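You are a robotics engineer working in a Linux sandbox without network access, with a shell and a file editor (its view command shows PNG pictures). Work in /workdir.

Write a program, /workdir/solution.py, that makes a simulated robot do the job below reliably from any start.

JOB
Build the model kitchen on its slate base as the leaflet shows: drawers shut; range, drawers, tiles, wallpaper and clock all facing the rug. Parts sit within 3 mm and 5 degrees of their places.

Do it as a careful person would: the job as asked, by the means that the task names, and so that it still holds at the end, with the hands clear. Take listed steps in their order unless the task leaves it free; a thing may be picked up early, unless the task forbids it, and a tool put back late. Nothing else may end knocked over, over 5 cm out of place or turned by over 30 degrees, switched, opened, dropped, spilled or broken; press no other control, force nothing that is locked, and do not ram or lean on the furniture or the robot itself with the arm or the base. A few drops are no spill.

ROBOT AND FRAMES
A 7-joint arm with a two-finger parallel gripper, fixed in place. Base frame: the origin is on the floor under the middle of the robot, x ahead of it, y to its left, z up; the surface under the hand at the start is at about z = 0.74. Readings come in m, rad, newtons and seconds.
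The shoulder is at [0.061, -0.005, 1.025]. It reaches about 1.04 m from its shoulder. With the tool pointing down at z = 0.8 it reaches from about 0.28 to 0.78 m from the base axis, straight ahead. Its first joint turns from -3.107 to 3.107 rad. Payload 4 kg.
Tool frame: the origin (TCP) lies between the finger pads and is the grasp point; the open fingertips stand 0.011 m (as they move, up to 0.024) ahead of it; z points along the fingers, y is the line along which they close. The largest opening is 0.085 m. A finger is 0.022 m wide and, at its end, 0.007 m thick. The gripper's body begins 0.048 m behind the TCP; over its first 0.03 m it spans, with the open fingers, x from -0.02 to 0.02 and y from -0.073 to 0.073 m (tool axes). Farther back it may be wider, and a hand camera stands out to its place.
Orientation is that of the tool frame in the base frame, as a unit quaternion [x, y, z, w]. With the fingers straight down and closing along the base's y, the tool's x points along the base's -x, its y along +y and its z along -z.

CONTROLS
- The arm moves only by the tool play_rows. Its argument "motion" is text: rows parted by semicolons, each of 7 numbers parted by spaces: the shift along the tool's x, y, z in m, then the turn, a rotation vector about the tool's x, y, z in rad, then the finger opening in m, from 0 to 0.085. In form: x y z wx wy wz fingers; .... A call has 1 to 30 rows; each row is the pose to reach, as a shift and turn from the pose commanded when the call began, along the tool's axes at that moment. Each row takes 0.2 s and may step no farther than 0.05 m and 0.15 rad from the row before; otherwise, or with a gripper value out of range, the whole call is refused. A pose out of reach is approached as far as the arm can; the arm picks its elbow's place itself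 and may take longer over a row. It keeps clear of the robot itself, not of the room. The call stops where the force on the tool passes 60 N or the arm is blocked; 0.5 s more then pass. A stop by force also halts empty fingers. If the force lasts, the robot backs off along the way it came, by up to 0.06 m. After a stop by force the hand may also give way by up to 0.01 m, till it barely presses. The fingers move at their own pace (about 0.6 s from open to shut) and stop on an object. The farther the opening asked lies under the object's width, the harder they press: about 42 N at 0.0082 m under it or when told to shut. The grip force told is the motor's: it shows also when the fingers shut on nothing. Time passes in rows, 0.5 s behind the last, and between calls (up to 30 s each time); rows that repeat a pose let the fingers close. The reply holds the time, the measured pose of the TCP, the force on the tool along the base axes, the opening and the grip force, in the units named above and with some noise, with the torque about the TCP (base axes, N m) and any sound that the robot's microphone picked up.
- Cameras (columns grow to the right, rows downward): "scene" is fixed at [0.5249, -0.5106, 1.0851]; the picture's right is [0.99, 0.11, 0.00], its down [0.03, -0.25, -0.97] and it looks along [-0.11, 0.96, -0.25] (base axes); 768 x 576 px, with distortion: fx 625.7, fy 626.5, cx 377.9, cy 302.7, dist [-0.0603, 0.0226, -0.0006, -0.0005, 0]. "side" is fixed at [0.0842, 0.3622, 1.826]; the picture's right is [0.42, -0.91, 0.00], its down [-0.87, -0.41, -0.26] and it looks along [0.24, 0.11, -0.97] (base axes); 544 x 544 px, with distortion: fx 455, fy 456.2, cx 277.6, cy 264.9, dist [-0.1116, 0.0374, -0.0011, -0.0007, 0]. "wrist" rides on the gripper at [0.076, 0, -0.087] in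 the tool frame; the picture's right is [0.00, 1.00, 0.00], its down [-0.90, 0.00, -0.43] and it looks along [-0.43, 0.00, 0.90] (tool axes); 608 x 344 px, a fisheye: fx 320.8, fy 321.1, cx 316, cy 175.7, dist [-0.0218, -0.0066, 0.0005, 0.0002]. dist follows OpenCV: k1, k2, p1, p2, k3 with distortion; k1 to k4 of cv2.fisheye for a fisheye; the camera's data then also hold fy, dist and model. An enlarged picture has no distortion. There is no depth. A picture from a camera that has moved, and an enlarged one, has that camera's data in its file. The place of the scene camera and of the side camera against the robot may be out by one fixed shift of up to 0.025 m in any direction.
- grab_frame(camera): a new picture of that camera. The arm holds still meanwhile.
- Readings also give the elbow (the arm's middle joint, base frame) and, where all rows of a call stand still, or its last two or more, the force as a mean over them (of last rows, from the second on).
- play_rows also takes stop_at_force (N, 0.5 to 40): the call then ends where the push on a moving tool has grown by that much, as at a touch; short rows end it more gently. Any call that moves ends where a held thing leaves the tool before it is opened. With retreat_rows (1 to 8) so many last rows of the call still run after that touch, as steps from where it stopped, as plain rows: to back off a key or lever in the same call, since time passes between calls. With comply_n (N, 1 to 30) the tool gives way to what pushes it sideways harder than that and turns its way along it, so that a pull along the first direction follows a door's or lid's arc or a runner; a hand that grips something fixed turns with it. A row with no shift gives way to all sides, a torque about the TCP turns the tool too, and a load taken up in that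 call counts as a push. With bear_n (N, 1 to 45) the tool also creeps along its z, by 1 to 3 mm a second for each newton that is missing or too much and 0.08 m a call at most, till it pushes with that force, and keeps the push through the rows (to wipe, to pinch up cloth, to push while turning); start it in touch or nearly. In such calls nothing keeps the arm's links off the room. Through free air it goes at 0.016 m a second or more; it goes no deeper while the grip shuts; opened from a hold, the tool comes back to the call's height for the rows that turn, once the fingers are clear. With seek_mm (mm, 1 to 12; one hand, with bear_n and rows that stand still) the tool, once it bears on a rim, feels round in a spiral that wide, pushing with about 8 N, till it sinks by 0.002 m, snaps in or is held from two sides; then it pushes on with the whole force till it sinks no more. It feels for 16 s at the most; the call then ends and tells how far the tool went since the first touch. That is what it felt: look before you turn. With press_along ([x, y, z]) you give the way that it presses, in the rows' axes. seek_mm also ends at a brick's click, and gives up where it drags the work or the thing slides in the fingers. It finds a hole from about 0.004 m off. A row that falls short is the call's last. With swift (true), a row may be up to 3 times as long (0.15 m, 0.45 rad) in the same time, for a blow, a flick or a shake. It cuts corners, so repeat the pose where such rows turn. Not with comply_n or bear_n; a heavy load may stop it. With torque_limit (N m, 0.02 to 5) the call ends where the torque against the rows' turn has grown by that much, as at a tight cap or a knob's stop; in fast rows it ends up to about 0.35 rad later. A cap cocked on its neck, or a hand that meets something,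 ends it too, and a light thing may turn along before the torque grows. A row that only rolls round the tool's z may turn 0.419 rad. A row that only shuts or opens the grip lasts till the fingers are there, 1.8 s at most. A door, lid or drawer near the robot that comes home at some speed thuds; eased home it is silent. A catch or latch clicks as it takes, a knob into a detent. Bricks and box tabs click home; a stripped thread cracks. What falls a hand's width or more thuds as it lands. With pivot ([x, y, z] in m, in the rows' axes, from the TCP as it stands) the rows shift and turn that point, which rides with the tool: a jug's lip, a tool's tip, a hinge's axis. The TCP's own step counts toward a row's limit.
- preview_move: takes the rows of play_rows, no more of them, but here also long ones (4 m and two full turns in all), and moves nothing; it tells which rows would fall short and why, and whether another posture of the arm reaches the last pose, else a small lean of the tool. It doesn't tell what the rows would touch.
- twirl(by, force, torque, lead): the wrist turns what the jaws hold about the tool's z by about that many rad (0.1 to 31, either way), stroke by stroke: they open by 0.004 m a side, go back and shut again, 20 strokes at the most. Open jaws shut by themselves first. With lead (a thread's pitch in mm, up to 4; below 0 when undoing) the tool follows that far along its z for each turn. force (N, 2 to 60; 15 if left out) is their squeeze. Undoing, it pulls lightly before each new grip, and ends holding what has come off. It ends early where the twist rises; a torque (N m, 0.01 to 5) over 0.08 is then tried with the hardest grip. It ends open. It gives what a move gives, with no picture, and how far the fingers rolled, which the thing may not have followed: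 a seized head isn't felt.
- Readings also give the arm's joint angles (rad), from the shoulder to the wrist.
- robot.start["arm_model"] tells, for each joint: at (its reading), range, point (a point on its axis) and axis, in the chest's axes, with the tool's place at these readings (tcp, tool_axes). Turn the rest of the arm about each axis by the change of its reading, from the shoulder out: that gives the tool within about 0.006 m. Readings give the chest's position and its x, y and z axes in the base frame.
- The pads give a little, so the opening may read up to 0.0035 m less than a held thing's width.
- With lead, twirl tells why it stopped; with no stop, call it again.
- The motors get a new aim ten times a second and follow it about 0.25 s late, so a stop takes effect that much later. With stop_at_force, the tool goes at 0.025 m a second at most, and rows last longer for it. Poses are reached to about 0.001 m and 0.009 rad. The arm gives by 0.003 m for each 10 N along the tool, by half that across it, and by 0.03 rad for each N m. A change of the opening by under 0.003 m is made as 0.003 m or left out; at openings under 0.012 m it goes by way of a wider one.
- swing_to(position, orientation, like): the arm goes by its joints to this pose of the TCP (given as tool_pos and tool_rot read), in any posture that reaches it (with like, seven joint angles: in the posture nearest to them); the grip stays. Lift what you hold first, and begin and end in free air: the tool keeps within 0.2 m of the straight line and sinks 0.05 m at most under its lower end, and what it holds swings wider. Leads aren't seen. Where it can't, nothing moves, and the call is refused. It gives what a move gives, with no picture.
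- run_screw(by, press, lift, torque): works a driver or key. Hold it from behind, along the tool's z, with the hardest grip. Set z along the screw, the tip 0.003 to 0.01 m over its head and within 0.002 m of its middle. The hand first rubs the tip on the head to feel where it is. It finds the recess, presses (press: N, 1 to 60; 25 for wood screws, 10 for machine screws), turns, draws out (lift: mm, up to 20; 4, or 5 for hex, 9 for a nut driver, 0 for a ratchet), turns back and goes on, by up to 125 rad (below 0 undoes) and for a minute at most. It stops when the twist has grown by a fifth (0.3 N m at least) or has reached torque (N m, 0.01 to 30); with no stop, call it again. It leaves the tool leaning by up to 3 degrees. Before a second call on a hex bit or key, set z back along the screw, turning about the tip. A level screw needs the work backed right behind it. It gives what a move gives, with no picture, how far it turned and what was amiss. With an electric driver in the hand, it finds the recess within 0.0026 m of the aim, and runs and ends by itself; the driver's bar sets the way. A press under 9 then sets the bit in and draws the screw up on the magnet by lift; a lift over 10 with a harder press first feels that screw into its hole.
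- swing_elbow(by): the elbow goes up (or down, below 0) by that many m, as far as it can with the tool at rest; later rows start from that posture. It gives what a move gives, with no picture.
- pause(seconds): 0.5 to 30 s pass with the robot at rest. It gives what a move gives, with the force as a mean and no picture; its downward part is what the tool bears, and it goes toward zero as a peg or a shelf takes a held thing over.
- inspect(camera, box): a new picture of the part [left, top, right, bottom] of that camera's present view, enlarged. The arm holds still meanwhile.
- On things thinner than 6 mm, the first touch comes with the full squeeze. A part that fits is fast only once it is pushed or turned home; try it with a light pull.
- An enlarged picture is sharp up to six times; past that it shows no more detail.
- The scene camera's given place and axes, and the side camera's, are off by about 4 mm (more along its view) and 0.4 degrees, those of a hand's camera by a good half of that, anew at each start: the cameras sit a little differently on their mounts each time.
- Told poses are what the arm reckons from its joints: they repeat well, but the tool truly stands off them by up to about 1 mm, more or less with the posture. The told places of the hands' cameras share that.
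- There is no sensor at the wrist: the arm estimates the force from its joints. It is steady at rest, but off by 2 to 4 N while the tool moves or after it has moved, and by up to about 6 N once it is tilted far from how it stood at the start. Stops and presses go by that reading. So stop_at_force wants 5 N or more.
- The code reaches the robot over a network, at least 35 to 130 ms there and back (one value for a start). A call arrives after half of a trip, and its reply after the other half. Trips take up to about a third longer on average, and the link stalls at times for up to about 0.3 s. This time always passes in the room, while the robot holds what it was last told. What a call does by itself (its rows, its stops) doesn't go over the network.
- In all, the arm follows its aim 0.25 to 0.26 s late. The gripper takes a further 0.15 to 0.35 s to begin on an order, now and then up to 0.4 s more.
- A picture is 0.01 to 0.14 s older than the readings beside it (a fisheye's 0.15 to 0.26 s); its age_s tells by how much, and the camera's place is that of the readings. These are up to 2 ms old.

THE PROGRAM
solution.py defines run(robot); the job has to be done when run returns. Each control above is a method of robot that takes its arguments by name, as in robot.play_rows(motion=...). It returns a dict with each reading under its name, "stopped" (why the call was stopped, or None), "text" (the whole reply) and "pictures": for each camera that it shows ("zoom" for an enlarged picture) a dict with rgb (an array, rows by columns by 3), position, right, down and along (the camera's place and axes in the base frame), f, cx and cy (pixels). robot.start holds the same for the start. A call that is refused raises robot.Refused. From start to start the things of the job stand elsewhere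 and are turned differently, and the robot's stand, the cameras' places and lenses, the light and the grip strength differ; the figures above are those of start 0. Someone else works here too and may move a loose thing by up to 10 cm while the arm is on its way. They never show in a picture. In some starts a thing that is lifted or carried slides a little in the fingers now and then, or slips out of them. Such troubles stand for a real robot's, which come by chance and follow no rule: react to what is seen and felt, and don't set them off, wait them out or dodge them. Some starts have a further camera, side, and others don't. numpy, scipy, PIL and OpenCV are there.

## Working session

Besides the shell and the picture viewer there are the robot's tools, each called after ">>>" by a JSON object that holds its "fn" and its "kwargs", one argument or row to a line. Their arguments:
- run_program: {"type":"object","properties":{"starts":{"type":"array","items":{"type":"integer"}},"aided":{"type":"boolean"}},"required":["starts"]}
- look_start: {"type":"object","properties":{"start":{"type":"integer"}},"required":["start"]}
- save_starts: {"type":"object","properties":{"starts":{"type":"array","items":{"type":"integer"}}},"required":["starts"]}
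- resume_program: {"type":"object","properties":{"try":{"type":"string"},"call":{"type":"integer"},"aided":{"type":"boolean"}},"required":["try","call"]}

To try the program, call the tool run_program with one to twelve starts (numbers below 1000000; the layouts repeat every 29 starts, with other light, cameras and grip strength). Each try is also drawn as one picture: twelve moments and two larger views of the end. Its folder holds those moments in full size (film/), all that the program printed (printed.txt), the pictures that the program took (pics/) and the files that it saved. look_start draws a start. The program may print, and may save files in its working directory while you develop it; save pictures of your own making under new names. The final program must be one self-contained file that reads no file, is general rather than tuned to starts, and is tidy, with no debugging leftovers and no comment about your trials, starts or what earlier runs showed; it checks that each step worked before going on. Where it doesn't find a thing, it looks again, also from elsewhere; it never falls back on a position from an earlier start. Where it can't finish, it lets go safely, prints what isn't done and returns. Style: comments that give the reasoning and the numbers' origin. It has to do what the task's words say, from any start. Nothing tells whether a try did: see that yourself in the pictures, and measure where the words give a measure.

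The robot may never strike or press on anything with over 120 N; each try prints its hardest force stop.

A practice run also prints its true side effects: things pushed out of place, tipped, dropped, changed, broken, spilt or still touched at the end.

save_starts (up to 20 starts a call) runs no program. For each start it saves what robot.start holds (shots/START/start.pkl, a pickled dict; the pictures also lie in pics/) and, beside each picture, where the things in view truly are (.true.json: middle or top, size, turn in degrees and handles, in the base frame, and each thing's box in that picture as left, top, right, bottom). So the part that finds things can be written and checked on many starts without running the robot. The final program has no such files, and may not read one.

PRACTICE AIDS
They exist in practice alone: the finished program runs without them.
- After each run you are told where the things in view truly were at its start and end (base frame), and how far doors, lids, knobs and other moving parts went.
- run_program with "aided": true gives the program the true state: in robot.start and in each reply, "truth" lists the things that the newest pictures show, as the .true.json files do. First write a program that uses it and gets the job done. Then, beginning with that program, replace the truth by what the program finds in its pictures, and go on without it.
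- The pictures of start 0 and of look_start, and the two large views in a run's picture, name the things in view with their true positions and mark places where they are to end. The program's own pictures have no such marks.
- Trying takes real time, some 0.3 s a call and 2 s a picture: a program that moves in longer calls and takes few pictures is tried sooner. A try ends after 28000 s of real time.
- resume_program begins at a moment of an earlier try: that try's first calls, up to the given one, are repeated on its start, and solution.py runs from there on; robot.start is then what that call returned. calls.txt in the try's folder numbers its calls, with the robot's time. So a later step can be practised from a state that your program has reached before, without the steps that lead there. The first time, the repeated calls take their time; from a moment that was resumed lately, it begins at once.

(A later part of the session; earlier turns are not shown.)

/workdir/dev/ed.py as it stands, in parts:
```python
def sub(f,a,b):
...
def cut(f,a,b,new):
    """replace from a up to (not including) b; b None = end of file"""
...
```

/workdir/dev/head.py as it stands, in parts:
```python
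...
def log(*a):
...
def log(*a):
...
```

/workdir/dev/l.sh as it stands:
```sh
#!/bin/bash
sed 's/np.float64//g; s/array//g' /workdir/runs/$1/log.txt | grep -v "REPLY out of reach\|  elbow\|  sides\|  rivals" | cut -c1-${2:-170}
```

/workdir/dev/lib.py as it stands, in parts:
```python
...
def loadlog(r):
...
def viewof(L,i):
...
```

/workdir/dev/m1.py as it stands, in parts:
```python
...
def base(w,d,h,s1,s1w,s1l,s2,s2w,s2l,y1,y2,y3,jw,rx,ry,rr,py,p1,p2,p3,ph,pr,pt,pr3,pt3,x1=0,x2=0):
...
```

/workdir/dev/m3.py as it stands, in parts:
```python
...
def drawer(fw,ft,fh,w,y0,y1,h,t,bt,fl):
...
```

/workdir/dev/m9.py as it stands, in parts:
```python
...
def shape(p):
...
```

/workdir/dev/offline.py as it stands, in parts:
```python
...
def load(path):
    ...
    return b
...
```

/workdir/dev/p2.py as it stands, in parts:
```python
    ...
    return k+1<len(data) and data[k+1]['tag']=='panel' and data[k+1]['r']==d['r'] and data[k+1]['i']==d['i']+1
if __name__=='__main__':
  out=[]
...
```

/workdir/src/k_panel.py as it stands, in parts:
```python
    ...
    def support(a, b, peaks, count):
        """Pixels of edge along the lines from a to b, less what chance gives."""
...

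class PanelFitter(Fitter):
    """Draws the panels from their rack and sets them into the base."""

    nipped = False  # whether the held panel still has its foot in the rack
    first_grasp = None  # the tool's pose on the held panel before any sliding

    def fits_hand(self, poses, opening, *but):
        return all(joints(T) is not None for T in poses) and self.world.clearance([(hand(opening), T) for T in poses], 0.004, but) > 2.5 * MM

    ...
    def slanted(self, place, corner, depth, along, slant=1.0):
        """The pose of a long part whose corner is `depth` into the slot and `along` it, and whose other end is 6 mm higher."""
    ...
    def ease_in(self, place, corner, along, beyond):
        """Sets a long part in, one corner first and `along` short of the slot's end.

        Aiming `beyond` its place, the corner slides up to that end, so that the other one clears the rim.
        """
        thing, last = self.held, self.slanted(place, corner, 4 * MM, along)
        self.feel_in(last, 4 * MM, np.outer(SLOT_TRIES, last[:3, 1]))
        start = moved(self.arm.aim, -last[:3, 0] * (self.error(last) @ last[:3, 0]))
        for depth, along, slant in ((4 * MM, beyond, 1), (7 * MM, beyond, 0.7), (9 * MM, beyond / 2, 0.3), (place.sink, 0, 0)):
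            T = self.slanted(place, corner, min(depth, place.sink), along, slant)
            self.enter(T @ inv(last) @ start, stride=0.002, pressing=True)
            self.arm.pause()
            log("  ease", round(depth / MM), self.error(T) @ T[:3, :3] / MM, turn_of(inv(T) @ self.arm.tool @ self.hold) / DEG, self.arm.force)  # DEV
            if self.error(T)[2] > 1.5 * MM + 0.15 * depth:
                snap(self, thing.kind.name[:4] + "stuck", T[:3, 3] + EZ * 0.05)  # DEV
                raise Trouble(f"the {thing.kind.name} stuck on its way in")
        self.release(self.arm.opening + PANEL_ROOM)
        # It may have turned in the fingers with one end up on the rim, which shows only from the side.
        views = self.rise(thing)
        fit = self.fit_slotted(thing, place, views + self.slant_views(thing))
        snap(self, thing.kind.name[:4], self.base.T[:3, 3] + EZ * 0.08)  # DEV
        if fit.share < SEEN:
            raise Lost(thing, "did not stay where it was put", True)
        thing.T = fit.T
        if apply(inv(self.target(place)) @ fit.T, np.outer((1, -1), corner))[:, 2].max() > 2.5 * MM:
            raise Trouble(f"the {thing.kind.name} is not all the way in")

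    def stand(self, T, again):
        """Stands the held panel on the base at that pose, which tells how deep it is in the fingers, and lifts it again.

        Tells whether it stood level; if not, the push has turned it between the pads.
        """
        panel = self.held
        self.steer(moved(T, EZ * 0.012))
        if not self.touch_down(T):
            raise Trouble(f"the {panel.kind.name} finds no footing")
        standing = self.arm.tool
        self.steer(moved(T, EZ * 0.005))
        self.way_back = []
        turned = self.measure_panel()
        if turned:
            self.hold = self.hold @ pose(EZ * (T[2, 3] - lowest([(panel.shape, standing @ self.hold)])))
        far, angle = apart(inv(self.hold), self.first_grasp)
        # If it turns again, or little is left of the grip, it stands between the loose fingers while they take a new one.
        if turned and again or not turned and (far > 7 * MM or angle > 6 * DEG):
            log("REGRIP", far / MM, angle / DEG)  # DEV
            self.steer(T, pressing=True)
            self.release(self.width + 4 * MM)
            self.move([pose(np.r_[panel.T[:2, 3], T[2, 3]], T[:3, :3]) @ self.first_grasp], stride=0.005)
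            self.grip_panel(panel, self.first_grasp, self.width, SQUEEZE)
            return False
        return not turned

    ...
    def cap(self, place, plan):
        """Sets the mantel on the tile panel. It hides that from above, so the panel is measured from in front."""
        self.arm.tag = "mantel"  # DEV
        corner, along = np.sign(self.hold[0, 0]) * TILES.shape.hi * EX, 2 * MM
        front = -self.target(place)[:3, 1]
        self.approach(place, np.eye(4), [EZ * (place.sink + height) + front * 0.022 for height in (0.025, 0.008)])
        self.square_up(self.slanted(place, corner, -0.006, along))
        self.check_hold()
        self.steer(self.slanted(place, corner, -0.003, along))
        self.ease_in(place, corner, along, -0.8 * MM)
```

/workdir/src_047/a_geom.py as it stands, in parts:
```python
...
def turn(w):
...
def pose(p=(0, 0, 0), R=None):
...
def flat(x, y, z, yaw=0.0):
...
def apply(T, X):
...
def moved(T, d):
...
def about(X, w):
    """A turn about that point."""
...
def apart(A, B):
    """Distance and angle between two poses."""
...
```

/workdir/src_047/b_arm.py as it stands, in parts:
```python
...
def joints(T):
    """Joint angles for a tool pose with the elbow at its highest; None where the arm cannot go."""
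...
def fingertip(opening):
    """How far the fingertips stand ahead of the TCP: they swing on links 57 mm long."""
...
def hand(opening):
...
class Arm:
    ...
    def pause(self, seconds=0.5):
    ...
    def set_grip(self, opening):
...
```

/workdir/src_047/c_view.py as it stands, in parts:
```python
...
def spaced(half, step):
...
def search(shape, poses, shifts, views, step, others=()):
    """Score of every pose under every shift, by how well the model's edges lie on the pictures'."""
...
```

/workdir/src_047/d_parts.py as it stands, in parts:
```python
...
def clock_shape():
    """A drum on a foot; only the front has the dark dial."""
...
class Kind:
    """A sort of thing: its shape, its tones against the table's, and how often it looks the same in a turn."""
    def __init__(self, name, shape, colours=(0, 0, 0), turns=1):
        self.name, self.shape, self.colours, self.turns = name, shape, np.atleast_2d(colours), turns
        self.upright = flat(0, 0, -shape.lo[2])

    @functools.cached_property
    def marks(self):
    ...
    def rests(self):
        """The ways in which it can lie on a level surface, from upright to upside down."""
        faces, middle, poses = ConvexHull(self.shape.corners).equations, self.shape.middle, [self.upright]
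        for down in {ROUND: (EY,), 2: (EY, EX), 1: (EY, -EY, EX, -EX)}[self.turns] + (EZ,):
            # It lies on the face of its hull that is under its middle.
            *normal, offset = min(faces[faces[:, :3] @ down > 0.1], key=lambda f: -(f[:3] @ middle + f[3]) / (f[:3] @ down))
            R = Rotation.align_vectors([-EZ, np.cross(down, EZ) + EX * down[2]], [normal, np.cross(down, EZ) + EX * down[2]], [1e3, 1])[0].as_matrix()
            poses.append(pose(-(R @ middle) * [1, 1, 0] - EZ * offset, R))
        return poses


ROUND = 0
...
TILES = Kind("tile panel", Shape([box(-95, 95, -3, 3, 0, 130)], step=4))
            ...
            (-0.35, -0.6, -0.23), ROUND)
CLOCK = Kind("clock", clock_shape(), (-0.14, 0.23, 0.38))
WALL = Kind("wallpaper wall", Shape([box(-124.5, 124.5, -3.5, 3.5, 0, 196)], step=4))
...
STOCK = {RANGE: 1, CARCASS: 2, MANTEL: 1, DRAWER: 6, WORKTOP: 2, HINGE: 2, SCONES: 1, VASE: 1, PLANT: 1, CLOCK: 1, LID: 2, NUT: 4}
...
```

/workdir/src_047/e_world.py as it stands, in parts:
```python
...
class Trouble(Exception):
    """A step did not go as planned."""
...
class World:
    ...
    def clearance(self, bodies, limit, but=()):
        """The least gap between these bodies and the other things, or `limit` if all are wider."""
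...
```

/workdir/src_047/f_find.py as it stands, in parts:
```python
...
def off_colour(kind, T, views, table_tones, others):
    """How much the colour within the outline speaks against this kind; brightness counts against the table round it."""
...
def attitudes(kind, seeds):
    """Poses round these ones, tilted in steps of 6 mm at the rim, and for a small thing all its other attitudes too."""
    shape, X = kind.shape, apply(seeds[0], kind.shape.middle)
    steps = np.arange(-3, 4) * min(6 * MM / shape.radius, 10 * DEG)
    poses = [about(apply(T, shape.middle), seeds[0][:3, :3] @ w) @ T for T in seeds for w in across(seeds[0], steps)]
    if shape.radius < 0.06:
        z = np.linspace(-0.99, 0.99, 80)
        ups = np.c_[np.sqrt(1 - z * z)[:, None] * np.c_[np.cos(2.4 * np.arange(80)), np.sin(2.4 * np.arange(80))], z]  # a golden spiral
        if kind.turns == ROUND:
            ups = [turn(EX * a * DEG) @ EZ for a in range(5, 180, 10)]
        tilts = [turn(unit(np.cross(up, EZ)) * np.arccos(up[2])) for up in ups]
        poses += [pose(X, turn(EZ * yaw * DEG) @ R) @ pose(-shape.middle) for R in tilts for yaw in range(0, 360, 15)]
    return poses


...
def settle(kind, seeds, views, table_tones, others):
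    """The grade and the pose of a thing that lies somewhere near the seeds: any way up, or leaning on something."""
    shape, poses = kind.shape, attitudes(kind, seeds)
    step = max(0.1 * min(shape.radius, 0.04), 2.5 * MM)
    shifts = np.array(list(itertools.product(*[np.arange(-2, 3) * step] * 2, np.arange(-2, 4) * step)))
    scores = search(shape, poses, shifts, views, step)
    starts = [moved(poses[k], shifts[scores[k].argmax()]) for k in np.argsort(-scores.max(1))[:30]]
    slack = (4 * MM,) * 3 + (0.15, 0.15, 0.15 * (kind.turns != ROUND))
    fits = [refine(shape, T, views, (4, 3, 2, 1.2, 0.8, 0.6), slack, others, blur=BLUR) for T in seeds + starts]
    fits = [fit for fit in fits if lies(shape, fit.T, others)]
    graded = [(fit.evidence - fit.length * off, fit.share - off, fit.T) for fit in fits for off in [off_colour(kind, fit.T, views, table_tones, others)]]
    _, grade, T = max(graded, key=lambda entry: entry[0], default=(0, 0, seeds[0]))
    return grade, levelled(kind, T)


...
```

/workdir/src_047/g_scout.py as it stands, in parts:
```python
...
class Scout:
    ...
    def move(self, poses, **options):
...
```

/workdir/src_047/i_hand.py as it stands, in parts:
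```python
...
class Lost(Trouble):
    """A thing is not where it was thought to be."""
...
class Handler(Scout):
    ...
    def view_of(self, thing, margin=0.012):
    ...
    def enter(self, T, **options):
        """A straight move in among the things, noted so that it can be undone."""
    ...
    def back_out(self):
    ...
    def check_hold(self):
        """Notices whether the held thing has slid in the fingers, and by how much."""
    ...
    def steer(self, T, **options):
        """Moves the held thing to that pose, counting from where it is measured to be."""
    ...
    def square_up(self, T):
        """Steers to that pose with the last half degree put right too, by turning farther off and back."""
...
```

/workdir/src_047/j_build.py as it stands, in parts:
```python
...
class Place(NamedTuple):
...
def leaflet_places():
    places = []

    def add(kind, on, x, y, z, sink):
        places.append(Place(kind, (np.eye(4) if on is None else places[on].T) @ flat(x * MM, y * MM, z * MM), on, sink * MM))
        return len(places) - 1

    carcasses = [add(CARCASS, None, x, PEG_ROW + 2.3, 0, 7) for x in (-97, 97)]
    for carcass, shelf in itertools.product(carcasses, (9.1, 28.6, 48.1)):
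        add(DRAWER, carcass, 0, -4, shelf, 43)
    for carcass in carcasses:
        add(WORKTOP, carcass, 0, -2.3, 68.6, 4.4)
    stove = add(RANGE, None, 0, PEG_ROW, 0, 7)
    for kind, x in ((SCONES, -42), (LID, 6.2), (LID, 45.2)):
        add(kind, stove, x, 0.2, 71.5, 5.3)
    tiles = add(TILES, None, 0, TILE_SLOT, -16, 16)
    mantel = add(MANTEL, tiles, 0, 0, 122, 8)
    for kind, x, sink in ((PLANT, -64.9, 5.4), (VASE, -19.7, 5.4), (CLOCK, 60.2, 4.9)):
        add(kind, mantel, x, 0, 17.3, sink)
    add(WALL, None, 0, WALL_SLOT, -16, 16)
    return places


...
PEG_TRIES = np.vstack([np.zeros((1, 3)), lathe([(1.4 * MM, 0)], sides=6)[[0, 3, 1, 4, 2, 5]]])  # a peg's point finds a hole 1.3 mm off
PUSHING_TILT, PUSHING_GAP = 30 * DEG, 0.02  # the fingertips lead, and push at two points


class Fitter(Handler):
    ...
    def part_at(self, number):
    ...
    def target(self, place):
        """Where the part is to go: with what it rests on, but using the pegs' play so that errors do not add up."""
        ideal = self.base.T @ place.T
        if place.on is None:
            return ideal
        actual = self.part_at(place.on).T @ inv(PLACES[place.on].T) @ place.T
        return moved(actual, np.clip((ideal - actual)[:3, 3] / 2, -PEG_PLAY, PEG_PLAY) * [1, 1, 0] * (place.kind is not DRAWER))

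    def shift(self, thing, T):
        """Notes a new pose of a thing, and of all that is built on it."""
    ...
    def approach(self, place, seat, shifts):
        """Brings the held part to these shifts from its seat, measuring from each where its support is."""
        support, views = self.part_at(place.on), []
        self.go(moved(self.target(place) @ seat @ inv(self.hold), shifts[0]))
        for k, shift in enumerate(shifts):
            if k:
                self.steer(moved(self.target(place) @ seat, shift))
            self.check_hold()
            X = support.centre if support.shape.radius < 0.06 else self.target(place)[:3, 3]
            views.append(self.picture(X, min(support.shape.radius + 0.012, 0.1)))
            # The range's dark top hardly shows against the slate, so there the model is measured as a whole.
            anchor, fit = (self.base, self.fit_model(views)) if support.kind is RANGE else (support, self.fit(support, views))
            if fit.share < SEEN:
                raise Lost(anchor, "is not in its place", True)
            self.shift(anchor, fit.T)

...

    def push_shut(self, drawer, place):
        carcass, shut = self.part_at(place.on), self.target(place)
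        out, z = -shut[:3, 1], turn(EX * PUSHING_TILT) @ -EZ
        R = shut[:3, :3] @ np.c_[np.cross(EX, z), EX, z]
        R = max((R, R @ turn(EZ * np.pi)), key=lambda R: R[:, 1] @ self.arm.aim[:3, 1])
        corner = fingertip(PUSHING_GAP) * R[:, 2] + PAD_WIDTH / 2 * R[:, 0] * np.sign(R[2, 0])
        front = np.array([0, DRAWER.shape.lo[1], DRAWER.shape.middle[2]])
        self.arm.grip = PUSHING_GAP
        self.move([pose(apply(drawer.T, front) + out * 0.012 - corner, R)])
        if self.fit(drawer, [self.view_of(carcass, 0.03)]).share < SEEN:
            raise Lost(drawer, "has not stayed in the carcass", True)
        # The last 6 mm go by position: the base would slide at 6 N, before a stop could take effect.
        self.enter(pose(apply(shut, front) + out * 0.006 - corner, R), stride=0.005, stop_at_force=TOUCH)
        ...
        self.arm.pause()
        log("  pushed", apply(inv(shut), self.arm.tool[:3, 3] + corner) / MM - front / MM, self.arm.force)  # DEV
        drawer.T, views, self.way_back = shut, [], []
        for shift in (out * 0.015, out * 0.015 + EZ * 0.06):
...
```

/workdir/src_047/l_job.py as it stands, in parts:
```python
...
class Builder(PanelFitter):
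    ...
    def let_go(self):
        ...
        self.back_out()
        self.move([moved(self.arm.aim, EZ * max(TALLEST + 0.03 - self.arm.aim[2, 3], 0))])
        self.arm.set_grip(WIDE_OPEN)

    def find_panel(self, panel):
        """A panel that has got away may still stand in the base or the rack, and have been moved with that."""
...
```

```bash
cd /workdir; cat > /tmp/e1.py <<'E'
exec(open('/workdir/dev/ed.py').read())
sub('j_build.py','add(WALL, None, 0, WALL_SLOT, -16, 16)','add(WALL, None, 0, WALL_SLOT, -17.5, 17.5)')
sub('j_build.py','''PUSHING_TILT, PUSHING_GAP = 30 * DEG, 0.02  # the fingertips lead, and push at two points
''','''PUSHING_TILTS = np.array([30, 24, 18, 14]) * DEG  # the fingertips lead; at under 11 degrees the knuckles would
PUSHING_GAP = 0.02  # they push at two points
''')
sub('j_build.py','* (place.kind is not DRAWER))\n\n    def shift','* (place.kind not in (DRAWER, MANTEL)))\n\n    def shift')
sub('j_build.py','''            # The range's dark top hardly''','''            if support.kind is TILES and len(views) < 2:  # one view does not tell how it leans
                continue
            # The range's dark top hardly''')
cut('j_build.py','    def push_shut(self','        drawer.T, views, self.way_back = shut','''    def pusher(self, drawer, shut):
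        """The tool's pose on a drawer for pushing it shut: leaning, with the pads' upper corners on the middle of its front."""
        out, front = -shut[:3, 1], np.array([0, DRAWER.shape.lo[1], DRAWER.shape.middle[2]])
        rolls = sorted((0, np.pi), key=lambda roll: -np.cos(roll) * shut[:3, 0] @ self.arm.aim[:3, 1])
        for roll, tilt in itertools.product(rolls, PUSHING_TILTS):
            z = turn(EX * tilt) @ -EZ
            G = pose(front - fingertip(PUSHING_GAP) * z - PAD_WIDTH / 2 * np.cross(EX, z), np.c_[np.cross(EX, z), EX, z] @ turn(EZ * roll))
            way = [moved(drawer.T @ G, out * 0.012), moved(shut @ G, out * 0.003), moved(shut @ G, out * 0.03 + EZ * 0.06)]
            if all(joints(T) is not None for T in way) and self.world.clearance([(hand(PUSHING_GAP), T) for T in way], 2 * MM, [drawer]) > MM:
                return G
        raise Trouble("no way to push the drawer shut")

    def push_shut(self, drawer, place):
        carcass, shut = self.part_at(place.on), self.target(place)
        out, G = -shut[:3, 1], self.pusher(drawer, shut)
        self.arm.grip, ready = PUSHING_GAP, moved(drawer.T @ G, out * 0.012)
        if np.less(apart(self.arm.aim, ready), (0.06, 1.3)).all():
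            self.move([ready])
        else:
            self.go(ready)
        if self.fit(drawer, [self.view_of(carcass, 0.03)]).share < SEEN:
            raise Lost(drawer, "has not stayed in the carcass", True)
        # The last 6 mm go by position: the base would slide at 6 N, before a stop could take effect.
        self.enter(moved(shut @ G, out * 0.006), stride=0.005, stop_at_force=TOUCH)
        self.enter(moved(shut @ G, out * -0.3 * MM), stride=0.002, pressing=True)
        self.arm.pause()
        log("  pushed", (inv(shut) @ self.arm.tool - G)[:3, 3] / MM, round(np.arccos(-G[2, 2]) / DEG), self.arm.force)  # DEV
''')
sub('k_panel.py','''        far, angle = apart(inv(self.hold), self.first_grasp)
''','''        far, angle = np.linalg.norm((inv(self.hold) - self.first_grasp)[:3, 3] * [0.5, 0, 1]), apart(inv(self.hold), self.first_grasp)[1]
''')
sub('k_panel.py','''raise Trouble(f"the {thing.kind.name} stuck on its way in")''','''raise Stuck(f"the {thing.kind.name} stuck on its way in")''')
sub('k_panel.py','''class PanelFitter(Fitter):''','''class Stuck(Trouble):
    """The held part has met a rim."""


class PanelFitter(Fitter):''')
cut('k_panel.py','''        front = -self.target(place)[:3, 1]
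        self.approach(place, np.eye(4)''',None,'''        tiles, front = self.part_at(place.on), -self.target(place)[:3, 1]
        for aside in (0, 0.7 * MM, -0.7 * MM):  # the groove finds the panel's bevelled top from 0.8 mm off
            self.approach(place, np.eye(4), [EZ * (place.sink + height) + front * 0.022 for height in (0.025, 0.008)])
            tiles.T = moved(tiles.T, front * aside)
            self.square_up(self.slanted(place, corner, -0.006, along))
            self.check_hold()
            self.steer(self.slanted(place, corner, -0.003, along))
            try:
                return self.ease_in(place, corner, along, -0.8 * MM)
            except Stuck:
                log("STUCK mantel")  # DEV
                self.back_out()
        raise Trouble("the mantel does not go onto the tile panel")
''')
sub('l_job.py','''        self.move([moved(self.arm.aim, EZ * max(TALLEST + 0.03 - self.arm.aim[2, 3], 0))])
        self.arm.set_grip(WIDE_OPEN)

    def find_panel''','''        higher = [moved(self.arm.aim, EZ * rise) for rise in np.arange(0.01, TALLEST + 0.04 - self.arm.aim[2, 3], 0.01)]
        self.move(list(itertools.takewhile(lambda T: joints(T) is not None, higher))[-1:])
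        self.arm.set_grip(WIDE_OPEN)

    def find_panel''')
E
python3 /tmp/e1.py; tail -22 src/k_panel.py; grep -h "hunt#" runs/04[4-7]_start*/log.txt | wc -l;  for r in runs/04[4-7]_start*; do dev/l.sh ${r#runs/} | grep "hunt#" | head -7 | sed "s|^\[[0-9]*\] hunt|${r#runs/}|; s/start//; s/  */ /g" ; done | cut -c1-100
```

```text
                    log("  corner", apply(inv(self.target(place)) @ self.arm.tool @ self.hold, corner) / MM - corner / MM, turn_of(inv(self.target(place)) @ self.arm.tool @ self.hold) / DEG)  # DEV
                    return self.ease_in(place, corner, along, 1.8 * MM)
            self.enter(moved(self.arm.aim, EZ * 0.008))
        raise Trouble(f"the {self.held.kind.name} keeps sliding in the fingers")

    def cap(self, place, plan):
        """Sets the mantel on the tile panel. It hides that from above, so the panel is measured from in front."""
        self.arm.tag = "mantel"  # DEV
        corner, along = np.sign(self.hold[0, 0]) * TILES.shape.hi * EX, 2 * MM
        tiles, front = self.part_at(place.on), -self.target(place)[:3, 1]
        for aside in (0, 0.7 * MM, -0.7 * MM):  # the groove finds the panel's bevelled top from 0.8 mm off
            self.approach(place, np.eye(4), [EZ * (place.sink + height) + front * 0.022 for height in (0.025, 0.008)])
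            tiles.T = moved(tiles.T, front * aside)
            self.square_up(self.slanted(place, corner, -0.006, along))
            self.check_hold()
            self.steer(self.slanted(place, corner, -0.003, along))
            try:
                return self.ease_in(place, corner, along, -0.8 * MM)
            except Stuck:
                log("STUCK mantel")  # DEV
                self.back_out()
        raise Trouble("the mantel does not go onto the tile panel")
101
044_11#70 drawer 0.81 -> 0.80 [-258.68 -12.85 -13.4 ] up [ 0. -0. 1.]
044_11#173 worktop 0.79 -> 0.76 [-217.69 -14.15 -18.2 ] up [ 0. -0. 1.]
044_11#215 range 0.77 -> 0.50 [-279.11 -119.88 16.17] up [0. 0.03 1. ]
044_8#185 range 0.78 -> 0.52 [-295.01 -99.96 16.4 ] up [-0. 0. 1.]
044_8#188 range 0.50 -> 0.59 [-295.15 -100.06 16.4 ] up [-0. 0. 1.]
044_8#191 range 0.40 -> 0.28 [-295.46 -158.65 13.82] up [-0. 0.19 -0.98]
045_11#160 worktop 0.81 -> 0.81 [ -30.2 -134.9 -18.2] up [ 0. -0. 1.]
045_13#39 carcass 0.84 -> 0.49 [-377.24 -69.45 26.45] up [ 0.61 0.26 -0.75]
045_13#42 carcass 0.43 -> 0.28 [-336.83 52.28 71.35] up [0.05 1. 0. ]
045_13#54 carcass 0.75 -> 0.74 [-409.4 -18.5 14.5] up [0. 0. 1.]
045_13#83 carcass 0.59 -> 0.67 [92.3 3.13 34.38] up [-0.98 0.22 0.03]
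045_13#146 drawer 0.68 -> 0.68 [244.79 -21.58 -13.4 ] up [-0. 0. 1.]
045_3#184 range 0.75 -> 0.67 [-238.56 66.07 16.4 ] up [ 0. -0. 1.]
045_6#154 worktop 0.67 -> 0.65 [-97.57 18.22 76.4 ] up [0. 0.17 0.99]
045_6#157 worktop 0.60 -> 0.53 [-8.01 51.21 28.04] up [-0.96 -0. -0.26]
045_6#160 worktop 0.58 -> 0.51 [-8.16 48.41 33.82] up [-0.95 -0.29 -0.14]
045_6#213 range 0.61 -> 0.55 [ 0.66 14.59 38.4 ] up [-0. -0. 1.]
045_6#216 range 0.52 -> 0.50 [ 1.04 15.52 40.22] up [0.01 0.98 0.19]
045_6#219 range 0.50 -> 0.38 [-68.75 51.77 109.01] up [ 0. -0. -1.]
045_6#308 mantel 0.50 -> 0.52 [ -0.32 43.86 118.04] up [-0. -0. 1.]
046_1#179 worktop 0.64 -> 0.80 [99.04 14.17 76.77] up [-0. -0. 1.]
046_12#276 mantel 0.81 -> 0.86 [-322.6 -35.57 -10.65] up [ 0. -0. 1.]
046_5#102 drawer 0.55 -> 0.70 [ 96.73 -21.94 13.25] up [0. 0.21 0.98]
046_5#116 drawer 0.53 -> 0.55 [-260.99 -84.93 -8.09] up [0. 0.24 0.97]
046_5#119 drawer 0.43 -> 0.45 [-261.36 -84.94 -1.28] up [0.03 0.48 0.88]
046_5#122 drawer 0.39 -> 0.41 [-104.28 -79.68 20.15] up [ 0.11 0.97 -0.2 ]
046_5#134 drawer 0.50 -> 0.47 [-41.3 -82.24 13.21] up [ 0. -1. 0.]
046_5#137 drawer 0.48 -> 0.46 [-45.55 -79.93 21.51] up [ 0.01 -0.99 -0.12]
046_5#140 drawer 0.47 -> 0.41 [-94.86 15.88 69.51] up [-0.03 0.01 -1. ]
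046_6#189 worktop 0.78 -> 0.80 [-112.97 -114.14 -18.2 ] up [0. 0. 1.]
046_6#242 range 0.58 -> 0.47 [-69.78 64.16 110.13] up [-0.04 0.06 -1. ]
046_6#245 range 0.57 -> 0.49 [-68.4 36.53 87.07] up [-0.03 0.97 -0.26]
046_6#248 range 0.56 -> 0.74 [ 0.64 13.78 38.4 ] up [-0. -0. 1.]
046_7#86 drawer 0.62 -> 0.81 [160.37 -64.8 -0.89] up [-0.28 0.24 0.93]
046_7#188 worktop 0.83 -> 0.82 [-302.76 -116.4 -18.2 ] up [-0. 0. 1.]
046_9#159 worktop 0.86 -> 0.80 [-225.72 -59.59 -18.2 ] up [ 0. -0. 1.]
046_9#258 scone board 0.86 -> 0.92 [-240.42 -120.26 -13. ] up [-0. -0. 1.]
047_16#146 worktop 0.83 -> 0.86 [-234.71 -41.07 -18.2 ] up [-0. 0. 1.]
047_16#305 clock 0.50 -> 0.48 [342.48 87.81 -15.48] up [-0. -1. -0.04]
047_16#308 clock 0.48 -> 0.47 [342.62 87.82 -15.48] up [ 0. -1. -0.04]
047_16#311 clock 0.35 -> 0.43 [413.45 53.98 -2.49] up [ 0.13 -0.01 0.99]
047_16#318 clock 0.43 -> 0.36 [456.77 242.71 -4.53] up [ 0. -0. 1.]
047_16#321 clock 0.31 -> 0.29 [415.76 -85.39 -8.09] up [-0.98 -0.11 0.14]
047_16#324 clock 0.27 -> 0.25 [555.82 35.16 -4.36] up [ 0.87 0.44 -0.23]
047_18#266 plant 0.62 -> 0.48 [ 35.1 14.16 127.87] up [ 0. -0.91 -0.42]
047_18#269 plant 0.57 -> 0.46 [ 11.7 24.92 135.08] up [-0. -0.53 0.85]
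047_18#272 plant 0.57 -> 0.52 [-68.08 151.35 -5.2 ] up [-0. -0.25 0.97]
047_18#279 plant 0.66 -> 0.48 [ 6.69 11.2 91.91] up [-0. -0.99 0.11]
047_18#282 plant 0.57 -> 0.40 [42.54 13.04 99.81] up [-0. -0.08 -1. ]
047_18#285 plant 0.50 -> 0.37 [-64.39 43.89 171.4 ] up [-0. 0. 1.]
047_18#310 plant 0.56 -> 0.28 [ 2.19 15.12 85.62] up [-0. -1. -0.08]
047_19#171 worktop 0.79 -> 0.87 [-398.87 -103.51 -18.2 ] up [-0. 0. 1.]
047_4#188 worktop 0.79 -> 0.77 [-395.48 -15.97 -18.2 ] up [-0. 0. 1.]
```

```bash
cd /workdir; cat dev/offline.py; cat dev/q4.py; sed -n '/^def search/,/^class Chart/p' src/c_view.py; dev/l.sh 047_start18 | grep "hunt#" | tail -n +7 | sed 's/  */ /g' | cut -c1-90 | head -40
```

```text
exec(open('/workdir/dev/head.py').read().replace("START=int(os.getcwd().split('start')[-1]); LOG=open('log.txt','w')","START=0; LOG=sys.stdout"))
class Fake:
    Refused=Exception; start=None
def load(path):
    b=restore(Builder,Fake(),path); ROBOT.clear()
    feet=np.vstack([apply(T,s.corners) for s,T in b.world.bodies(*b.world.all(STAND))]); b.world.table=ConvexHull(feet[feet[:,2]<TABLE+0.01,:2]).equations
    return b
def fill(b,n):
    "pretend place n is built"
    p=PLACES[n]; t=next(t for t in b.world.all(p.kind) if t.place is None); t.T=b.base.T@p.T; t.place=n
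exec(open('/workdir/dev/offline.py').read())
SAVED.append({})
b=load('046_start0/cp_13.pkl'); L=loadlog('046_0'); V=[viewof(L,i) for i in range(266,270)]; t=b.world.all(TILES)[0]; t.T=b.target(PLACES[14]); b.base.T=L['B']; t.T=b.target(PLACES[14]); b.fit_slotted(t,PLACES[14],V)
b=load('046_start5/cp_6.pkl'); L=loadlog('046_5'); t=b.loose(DRAWER)[0]; t.T=L['pics'][270]['fits'][-1][1]; b.fit(t,[viewof(L,271)])
t.T=L['pics'][282]['fits'][-1][1]; b.fit(t,[viewof(L,281),viewof(L,282)])
def search(shape, poses, shifts, views, step, others=()):
    """Score of every pose under every shift, by how well the model's edges lie on the pictures'."""
    scores = np.zeros((len(poses), len(shifts)))
    for k, T in enumerate(poses):
        total = 0
        for view in views:
            i = view.outline(shape, T, others)
            i = i[::1 + len(i) // 160]
            if len(i) < 3:
                continue
            X, span = apply(T, shape.p[i]), shape.span[i] @ T[:3, :3].T
            along = view.project(X + span / 2) - view.project(X - span / 2)
            length, (dx, dy) = np.linalg.norm(along, axis=1), unit(along).T
            octave = round(np.log2(0.8 * step * view.f / np.linalg.norm(T[:3, 3] - view.eye)))
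            seen = sample(view.field(2.0 ** np.clip(octave, 0, 3)), view.project(X[:, None] + shifts))
            scores[k] += (length * (dy * dy - dx * dx)) @ seen[..., 0] - (length * 2 * dx * dy) @ seen[..., 1]
            total += length.sum()
        scores[k] /= max(total, 1e-9)
    return scores


class Fit(NamedTuple):
    T: np.ndarray
    share: float  # of the model's edges that were found in the pictures
    length: float  # of the model's edges

    @property
    def evidence(self):
        """Edges found, less what chance would give; unlike the share it grows with the detail explained."""
        return self.length * (self.share - 0.4)


def refine(shape, T, views, reaches, slack, others=(), riders=(), blur=0.0):
    """Fits the pose to the pictures' edges, searching within each of `reaches` (mm) in turn.

    `slack` gives how far the pose may be expected to lie from T: three shifts and three turns in
    T's own axes, 0 for those that are known. `riders` are further shapes, with their poses in T's frame.
    An edge counts as found within the reach, or within `blur` pixels if that is more.
    """
    start, slack = T, np.maximum(slack, 1e-7)
    for reach in np.multiply(reaches, MM):
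        parts = [(shape, T)] + [(rider, T @ D) for rider, D in riders]
        found = [view.match(*part, reach, [*others, *parts[:k], *parts[k + 1:]]) for k, part in enumerate(parts) for view in views]
        if sum(len(f[0]) for f in found) < 6:
            return Fit(T, 0.0, 0.0)
        X, normal, offset, weight, length = (np.concatenate([f[k] for f in found]) for k in range(1, 6))
        J = np.c_[normal @ T[:3, :3], np.cross(X - T[:3, 3], normal) @ T[:3, :3]]
        gone = np.r_[apply(inv(start), T[:3, 3]), turn_of(inv(start) @ T)]
        x = np.zeros(6)
        for limit in np.linspace(1.3, 0.6, 5) * reach:
            # Every 10 mm of edge counts as one measurement that is good to a quarter of the reach.
            w = weight * tukey(offset - J @ x, limit) * length / (10 * MM) / (reach / 4) ** 2
            x = np.linalg.solve(J.T @ (J * w[:, None]) + np.diag(slack ** -2), J.T @ (w * offset) - gone / slack ** 2)
        T = T @ pose(x[:3], turn(x[3:]))
        pixel = np.concatenate([np.linalg.norm(f[1] - view.eye, axis=1) / view.f for f, view in zip(found, itertools.cycle(views))])
        share = np.sum(length * np.sqrt(weight) * tukey(offset - J @ x, np.maximum(reach, blur * pixel))) / length.sum()
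    return Fit(T, share, length.sum())


class Chart:
[1937] hunt#310 plant 0.56 -> 0.28 [ 2.19 15.12 85.62] up [-0. -1. -0.08]
[1957] hunt#313 plant 0.54 -> 0.42 [-524.49 -71.42 17.5 ] up [-0. 0. 1.]
[1981] hunt#316 plant 0.53 -> 0.49 [-57.53 152.06 -11.36] up [ 0. -1. 0.06]
[2973] hunt#402 plant 0.78 -> 0.85 [-66.34 142.38 -12.95] up [-0. -1. 0.07]
```

```bash
cd /workdir; sed -n '/^class Shape/,/^def gap/p' src/a_geom.py | head -75; dev/l.sh 047_start18 | grep -A12 "hunt#402" | cut -c1-150
```

```text
class Shape:
    """A rigid thing as a union of convex solids, with points spaced along all its edges.

    `paint` lists strokes (from, to, normal) of patterns on a face; each is brighter on its left.
    `vague` solids stand for parts without a clear outline: they take up room and hide, no more.
    """

    grazing = 0.03  # rad; the near edge of a face seen at a flatter angle merges with its far edge

    def __init__(self, solids, paint=(), step=2.0, vague=()):
        sharp, solids = len(solids), [*solids, *vague]
        self.solids, self.paint = [corners * MM for corners in solids], paint
        self.corners = np.vstack(self.solids)
        self.planes, edges = [], []
        for number, corners in enumerate(solids):
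            hull = ConvexHull(corners * MM)
            self.planes.append(np.unique(hull.equations.round(7), axis=0))
            for i, (tri, others) in enumerate(zip(hull.simplices, hull.neighbors)):
                for k, j in enumerate(others):
                    n1, n2 = hull.equations[i, :3], hull.equations[j, :3]
                    if i < j and n1 @ n2 < 0.9999:
                        edges.append((*np.delete(hull.points[tri], k, 0), n1, n2, np.zeros(3), number))
        for a, b, n in paint:
            a, b, n = np.array(a) * MM, np.array(b) * MM, np.array(n, float)
            edges.append((a, b, n, n, unit(np.cross(n, b - a)), -1))
        rows, owner = [], []
        for a, b, n1, n2, bright, number in edges:
            count = int(np.ceil(np.linalg.norm(b - a) / (step * MM) - 0.01))
            for s in (np.arange(count) + 0.5) / count:
                rows.append([a + s * (b - a), (b - a) / count, n1, n2, bright])
                owner.append(number)
        p, span, n1, n2, bright = np.array(rows).transpose(1, 0, 2)
        # An edge that lies flush against another solid of the same thing does not show.
        e = 0.05 * MM
        out1, out2 = unit(n1 - n2 * np.sum(n1 * n2, 1)[:, None]), unit(n2 - n1 * np.sum(n1 * n2, 1)[:, None])
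        keep = np.ones(len(p), bool)
        for number, h in enumerate(self.planes):
            for probe in (p + e * (out1 - n2), p + e * (out2 - n1)):
                keep &= ((probe @ h[:, :3].T + h[:, 3]).max(1) > 0) | np.isin(owner, (number, -1))
        self.p, self.span, self.n1, self.n2, self.bright = p[keep], span[keep], n1[keep], n2[keep], bright[keep]
        self.sharp = np.array(owner)[keep] < sharp
        self.crease = (np.sum(self.n1 * self.n2, 1) < np.cos(40 * DEG)) | self.bright.any(1)
        self.all_planes, self.first_plane = np.vstack(self.planes), np.cumsum([0] + [len(h) for h in self.planes[:-1]])
        self.lo, self.hi = self.corners.min(0), self.corners.max(0)
        self.middle, self.radius = (self.lo + self.hi) / 2, np.linalg.norm(self.hi - self.lo) / 2

    def weighted(self, counts):
        """A copy in which each edge point counts that many times in a fit."""
        twin = copy.copy(self)
        for name in ("p", "span", "n1", "n2", "bright", "sharp", "crease"):
            setattr(twin, name, np.repeat(getattr(self, name), counts, axis=0))
        return twin

    def distance(self, X):
        """Lower bound of the distance from the points to the shape; negative inside."""
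        heights = X @ self.all_planes[:, :3].T + self.all_planes[:, 3]
        return np.maximum.reduceat(heights, self.first_plane, axis=1).min(1)

    def hides(self, X, eye, grow=-0.04 * MM):
        """Which of the points have this shape between them and the eye."""
        hidden = np.zeros(len(X), bool)
        sight = unit(X - eye)
        near = np.flatnonzero(np.linalg.norm(np.cross(sight, self.middle - eye), axis=1) < self.radius + abs(grow))
        for h in self.planes if len(near) else ():
            at_point = X[near] @ h[:, :3].T + h[:, 3] - grow
            rate = h[:, :3] @ eye + h[:, 3] - grow - at_point
            s = -at_point / np.where(np.abs(rate) < 1e-12, 1e-12, rate)
            enter = np.where(rate < 0, s, 0).max(1).clip(0)
            leave = np.where(rate >= 0, s, 1).min(1)
            hidden[near[enter < leave]] = True
        return hidden


def transformed(shape, T):
    return Shape([apply(T, solid) / MM for solid in shape.solids], step=4)
[2973] hunt#402 plant 0.78 -> 0.85 [-66.34 142.38 -12.95] up [-0.   -1.    0.07]
[2973] === 16 plant
[2994]   fit#406 plant 0.96 132 [ 0.13 -0.09 -0.04] 0.1 
[2994] stage plant 0.26 [ 0.    1.   -0.09] 0 [ 0.   -1.    0.07] [ 0.   -1.   -0.08]
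[3005]   fit#407 plant 0.88 98 [ 0.07 -0.17  0.03] -0.2 
[3005]   fit#407 plant 0.88 98 [ 0.07 -0.17  0.03] -0.2 
[3007]   fit#408 plant 0.86 101 [-0.23 -0.01  0.05] 0.0 
[3007]   fit#408 plant 0.86 199 [-0.09  0.02  0.08] -0.0 
[3010]   fit#409 plant 0.84 102 [-0.02  0.19  0.03] 0.2 
[3010]   fit#409 plant 0.84 302 [-0.    0.08  0.06] 0.1 
[3011]   gripped 18.5 19.0 14.5 [ 0.36 -0.98 -0.38]
[3012]   fit#410 plant 0.83 85 [-0.07 -0.01  0.04] 0.1 
[3013]   low way (46, (0.078))
```

```bash
cd /workdir; cat > /tmp/e2.py <<'E'
exec(open('/workdir/dev/ed.py').read())
sub('d_parts.py','''        self.upright = flat(0, 0, -shape.lo[2])
''','''        self.upright = flat(0, 0, -shape.lo[2])
        self.core = (shape.p[shape.sharp].min(0) + shape.p[shape.sharp].max(0)) / 2  # the middle, not counting leaves and scones
''')
sub('d_parts.py','ConvexHull(self.shape.corners).equations, self.shape.middle, [self.upright]','ConvexHull(self.shape.corners).equations, self.core, [self.upright]')
sub('d_parts.py','CLOCK = Kind("clock", clock_shape(), (-0.14, 0.23, 0.38))','CLOCK = Kind("clock", clock_shape(), [(-0.14, 0.23, 0.38), (-0.95, -0.08, -0.13)])')
sub('f_find.py','shape, X = kind.shape, apply(seeds[0], kind.shape.middle)\n    steps','shape, X = kind.shape, apply(seeds[0], kind.core)\n    steps')
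sub('f_find.py','poses = [about(apply(T, shape.middle), seeds[0]','poses = [about(apply(T, kind.core), seeds[0]')
sub('f_find.py','@ R) @ pose(-shape.middle) for R in tilts','@ R) @ pose(-kind.core) for R in tilts')
sub('f_find.py','''    shifts = np.array(list(itertools.product(*[np.arange(-2, 3) * step] * 2, np.arange(-2, 4) * step)))
''','''    sideways = spaced(max(2 * step, 0.01 * (kind.turns == ROUND), 7.5 * MM), step)
    shifts = np.array(list(itertools.product(sideways, sideways, np.arange(-2, 4) * step)))
''')
E
python3 /tmp/e2.py; grep -n "def spaced" -A4 src/*.py; cat > dev/hb.py <<'E'
exec(open('/workdir/dev/offline.py').read())
import re
SAVED.append({})
def hunts(run):
    out=[]; cp='stock'
    for l in open(f'/workdir/runs/{run}/log.txt'):
        m=re.search(r'CHECKPOINT (\S+)',l)
        if m: cp=m.group(1).replace('cp_','').replace('.pkl','').strip(':,')
        m=re.search(r'hunt#(\d+) (.*?) ([\d.]+) -> ([-\d.]+)',l)
        if m: out.append((int(m.group(1)),m.group(2),cp,float(m.group(3)),float(m.group(4))))
    return out
KINDS={k.name:k for k in list(STOCK)+[TILES,WALL]}
def case(run,i,name,cp):
    b=load(f'{run}/cp_{cp}.pkl'); L=loadlog(run); kind=KINDS[name]
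    T=[f for f in L['pics'][i]['fits'] if f[0]==name][0][1]
    V=[viewof(L,k) for k in range(i,i+3) if 'fits' in L['pics'][k] and np.allclose(L['pics'][k]['fits'][0][1],T)]
    others=[t.body for t in b.world.things if not (t.kind is kind and t.place is None)]
    return b,L,kind,T,V,others
if __name__=='__main__':
  for run in sys.argv[1:]:
    run=run.replace('_','_start')
    for i,name,cp,g0,g1 in hunts(run)[:12]:
        try: b,L,kind,T,V,others=case(run,i,name,cp)
        except Exception as e: print(run,i,'ERR',repr(e)[:60]); continue
        t0=time.time(); g,U=settle(kind,[T],V,b.table_tones,others); off=off_colour(kind,U,V,b.table_tones,others)
        print(run.replace('start',''),i,name,f'{g0:.2f} {g1:.2f} -> {g:.2f} off {off:.2f}',np.round(apply(inv(b.base.T)@U,kind.shape.middle)/MM).astype(int),U[2,:3].round(2),f'{time.time()-t0:.0f}s',flush=True)
E
grep -m2 CHECKPOINT runs/047_start18/log.txt; (python3 dev/hb.py 047_18 047_16 046_6 > /tmp/h1.txt 2>&1 &  python3 dev/hb.py 046_5 045_6 045_13 044_8 044_11 045_3 046_7 > /tmp/h2.txt 2>&1; wait); cat /tmp/h1.txt /tmp/h2.txt | cut -c1-120
```

```text
src/c_view.py:144:def spaced(half, step):
src/c_view.py-145-    n = int(np.ceil(half / step))
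src/c_view.py-146-    return np.linspace(-half, half, 2 * n + 1)
src/c_view.py-147-
src/c_view.py-148-
[312] CHECKPOINT stock 189
[361] CHECKPOINT 0 236
047_start18 266 ERR IndexError('list index out of range')
047_start18 269 ERR IndexError('list index out of range')
047_start18 272 ERR IndexError('list index out of range')
047_start18 279 ERR IndexError('list index out of range')
047_start18 282 ERR IndexError('list index out of range')
047_start18 285 ERR IndexError('list index out of range')
047_start18 310 ERR IndexError('list index out of range')
047_start18 313 ERR IndexError('list index out of range')
047_start18 316 ERR IndexError('list index out of range')
047_start18 402 ERR IndexError('list index out of range')
047_start16 146 ERR IndexError('list index out of range')
047_start16 305 ERR IndexError('list index out of range')
047_start16 308 ERR IndexError('list index out of range')
047_start16 311 ERR IndexError('list index out of range')
047_start16 318 ERR IndexError('list index out of range')
047_start16 321 ERR IndexError('list index out of range')
047_start16 324 ERR IndexError('list index out of range')
047_start16 349 ERR IndexError('list index out of range')
047_start16 352 ERR IndexError('list index out of range')
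047_start16 355 ERR IndexError('list index out of range')
047_start16 372 ERR IndexError('list index out of range')
047_start16 375 ERR IndexError('list index out of range')
046_start6 189 ERR IndexError('list index out of range')
046_start6 242 ERR IndexError('list index out of range')
046_start6 245 ERR IndexError('list index out of range')
046_start6 248 ERR IndexError('list index out of range')
046_start5 102 ERR IndexError('list index out of range')
046_start5 116 ERR IndexError('list index out of range')
046_start5 119 ERR IndexError('list index out of range')
046_start5 122 ERR IndexError('list index out of range')
046_start5 134 ERR IndexError('list index out of range')
046_start5 137 ERR IndexError('list index out of range')
046_start5 140 ERR IndexError('list index out of range')
046_start5 153 ERR IndexError('list index out of range')
046_start5 156 ERR IndexError('list index out of range')
046_start5 159 ERR IndexError('list index out of range')
046_start5 171 ERR IndexError('list index out of range')
046_start5 174 ERR IndexError('list index out of range')
045_start6 154 ERR IndexError('list index out of range')
045_start6 157 ERR IndexError('list index out of range')
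045_start6 160 ERR IndexError('list index out of range')
045_start6 213 ERR IndexError('list index out of range')
045_start6 216 ERR IndexError('list index out of range')
045_start6 219 ERR IndexError('list index out of range')
045_start6 308 ERR IndexError('list index out of range')
045_start6 311 ERR IndexError('list index out of range')
045_start6 314 ERR IndexError('list index out of range')
045_start6 325 ERR IndexError('list index out of range')
045_start6 328 ERR IndexError('list index out of range')
045_start6 331 ERR IndexError('list index out of range')
045_start13 39 ERR IndexError('list index out of range')
045_start13 42 ERR IndexError('list index out of range')
045_start13 54 ERR IndexError('list index out of range')
045_start13 83 ERR IndexError('list index out of range')
045_start13 146 ERR IndexError('list index out of range')
044_start8 185 ERR IndexError('list index out of range')
044_start8 188 ERR IndexError('list index out of range')
044_start8 191 ERR IndexError('list index out of range')
044_start11 70 ERR IndexError('list index out of range')
044_start11 173 ERR IndexError('list index out of range')
044_start11 215 ERR IndexError('list index out of range')
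045_start3 184 ERR IndexError('list index out of range')
[643]   REPLY stops so far 1
046_start7 86 ERR IndexError('list index out of range')
[643]   REPLY stops so far 1
046_start7 188 ERR IndexError('list index out of range')
```

```bash
cd /workdir; cat dev/head.py; python3 - <<'E' 2>&1 | tail -8
__name__='x'
exec(open('/workdir/dev/hb.py').read())
case('047_start18',266,'plant','15')
E
```

```text
exec(open('/workdir/dev/lib.py').read())
START=int(os.getcwd().split('start')[-1]); LOG=open('log.txt','w'); ROBOT=[]
def log(*a):
    print(f"[{ROBOT[0].arm.reply['time_s']:.0f}]" if ROBOT else '',*a,file=LOG,flush=True)
def dump(b):
    pickle.dump(dict(pics=SAVED,M=b.arm.mount,B=b.base and b.base.T,things=[(t.kind.name,t.T,t.place) for t in b.world.things],fences=b.world.fences,tones=b.table_tones),open('log.pkl','wb'))
NAME={'model unit carcass':CARCASS,'model drawer':DRAWER,'model worktop':WORKTOP,'model range':RANGE,'model scone board':SCONES,'model hotplate lid':LID,'model tile panel':TILES,'model wallpaper wall':WALL}
def compare(b):
    out=[]
    for t in truth(START):
        k=NAME[t['name']]; c=np.array(t['centre'][:2]); m=min(b.world.all(k),key=lambda x:np.linalg.norm(x.centre[:2]-c),default=None)
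        if m is None: out.append(k.name[:4]+' MISSING'); continue
        d=np.linalg.norm(m.centre[:2]-c)/MM; a=wrap((yaw_of(m.T)-t['yaw']*DEG)*k.turns)/max(k.turns,1)/DEG
        if d>2.5 or abs(a)>2: out.append(f"{k.name[:4]} {d:.1f}mm {a:.0f}deg")
    log('COMPARE',out)
class Counted:
    """counts calls so that checkpoints can be resumed"""
    def __init__(s,r,n=0): s.r=r; s.n=n; s.start=r.start; s.Refused=r.Refused
    def __getattr__(s,k):
        f=getattr(s.r,k)
        def g(**kw):
            s.n+=1; return f(**kw)
        return g
KINDS={k.name:k for k in list(globals().values()) if isinstance(k,Kind)}
def checkpoint(b,name):
    a=b.arm; th=b.world.things
    st=dict(n=b.robot.n,things=[(t.kind.name,{k:v for k,v in t.__dict__.items() if k not in('kind','shape','support')},th.index(t.support) if getattr(t,'support',None) else None) for t in th],fences=b.world.fences,table=b.world.table,
            arm={k:getattr(a,k) for k in('lens','mount','offset','aim','grip','reply')},start=b.robot.start,
            b={k:v for k,v in b.__dict__.items() if k not in('robot','arm','world','base','held','trace','reserved','lost')})
    pickle.dump(st,open(f'cp_{name}.pkl','wb')); log('CHECKPOINT',name,b.robot.n)
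def restore(cls,robot,path):
    st=pickle.load(open('/workdir/runs/'+path,'rb')); r=Counted(robot,st['n']); r.start=st['start']; b=cls(r); ROBOT.append(b)
    b.arm.__dict__.update(st['arm']); b.arm.note(st['arm']['reply']); b.__dict__.update(st['b']); b.world.fences=st['fences']; b.world.table=st.get('table',st['b'].get('table'))
    for n,d,_ in st['things']:
        t=b.world.add(KINDS.get(n) or Kind("scene camera", Shape([box(-80, 80, -80, 80, -350, 80)], step=20)),None); t.__dict__.update(d)
    for t,(_,_,k) in zip(b.world.things,st['things']):
        if k is not None: t.support=b.world.things[k]
    b.base=b.world.all(BASE)[0]
    return b
def snap(b,name,X,half=0.16,cam='scene'):
    p=b.robot.start['pictures'][cam]; d=X-p['position']; z=d@p['along']
    u=np.array([d@p['right'],d@p['down']])/z*p['f']+[p['cx'],p['cy']]; s=half/z*p['f']; W=np.array(p['rgb'].shape[1::-1])
    u=np.clip(u,s,W-s); r=b.robot.inspect(camera=cam,box=[int(v) for v in (*(u-s),*(u+s))])
    cv2.imwrite(f'my_{name}.png',r['pictures']['zoom']['rgb'][...,::-1])
def wobble(b,thing,place,width):
    T0=b.arm.aim; tg=b.base.T@place.T; side=np.sign((inv(tg)@T0)[0,0])
    def top():
        v=b.arm.picture(apply(b.arm.tool,(0.03,0,0.0)),0.035); X=np.array([[side*thing.shape.hi[0]-side*0.012,0,thing.shape.hi[2] if thing.kind in IN_RACK else 0.0173]])
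        sh=thing.shape.weighted((np.abs(thing.shape.p[:,2]-X[0,2])<1e-4).astype(int))
        f=max((refine(sh,tg@flat(0,y*MM,0),[v],(1,0.7,0.5),(0.1*MM,MM,0,0,0,0.003)) for y in np.arange(-5,5.1,1)),key=lambda f:f.share)
        return round((inv(tg)@f.T)[1,3]/MM,2),round(f.share,2)
    log('WOBBLE first',top(),'hand',apply(inv(tg),b.arm.tool[:3,3])[1]/MM)
    for off in (0,1.2,-1.2,2.2,-2.2,0):
        b.arm.set_grip(width-2*MM)
        b.move([moved(T0,tg[:3,1]*(off+2)*MM),moved(T0,tg[:3,1]*off*MM)] if off==0 else [moved(T0,tg[:3,1]*off*MM)],pressing=True) if 0 else b.move([moved(T0,tg[:3,1]*off*MM)],pressing=True)
        a=top(); b.arm.set_grip(width+14*MM); c=top(); b.arm.pause(3); log('WOBBLE',off,'held',a,'free',c,'later',top())
_log=log; TROUBLES=[0]
def log(*a):
    _log(*a); TROUBLES[0]+=bool(a) and a[0]=='TROUBLE'
    if ROBOT and a and (a[0]=='TROUBLE' or str(a[0]).startswith('hunt')) and (ROBOT[0].arm.reply['time_s']>LIMIT[0] or TROUBLES[0]>LIMIT[1] or 'nowhere' in str(a[1:])): raise SystemError('dev abort')
LIMIT=[4500,12]
Traceback (most recent call last):
  File "<stdin>", line 3, in <module>
  File "<string>", line 14, in case
  File "<string>", line 5, in load
  File "<string>", line 38, in restore
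IndexError: list index out of range
```

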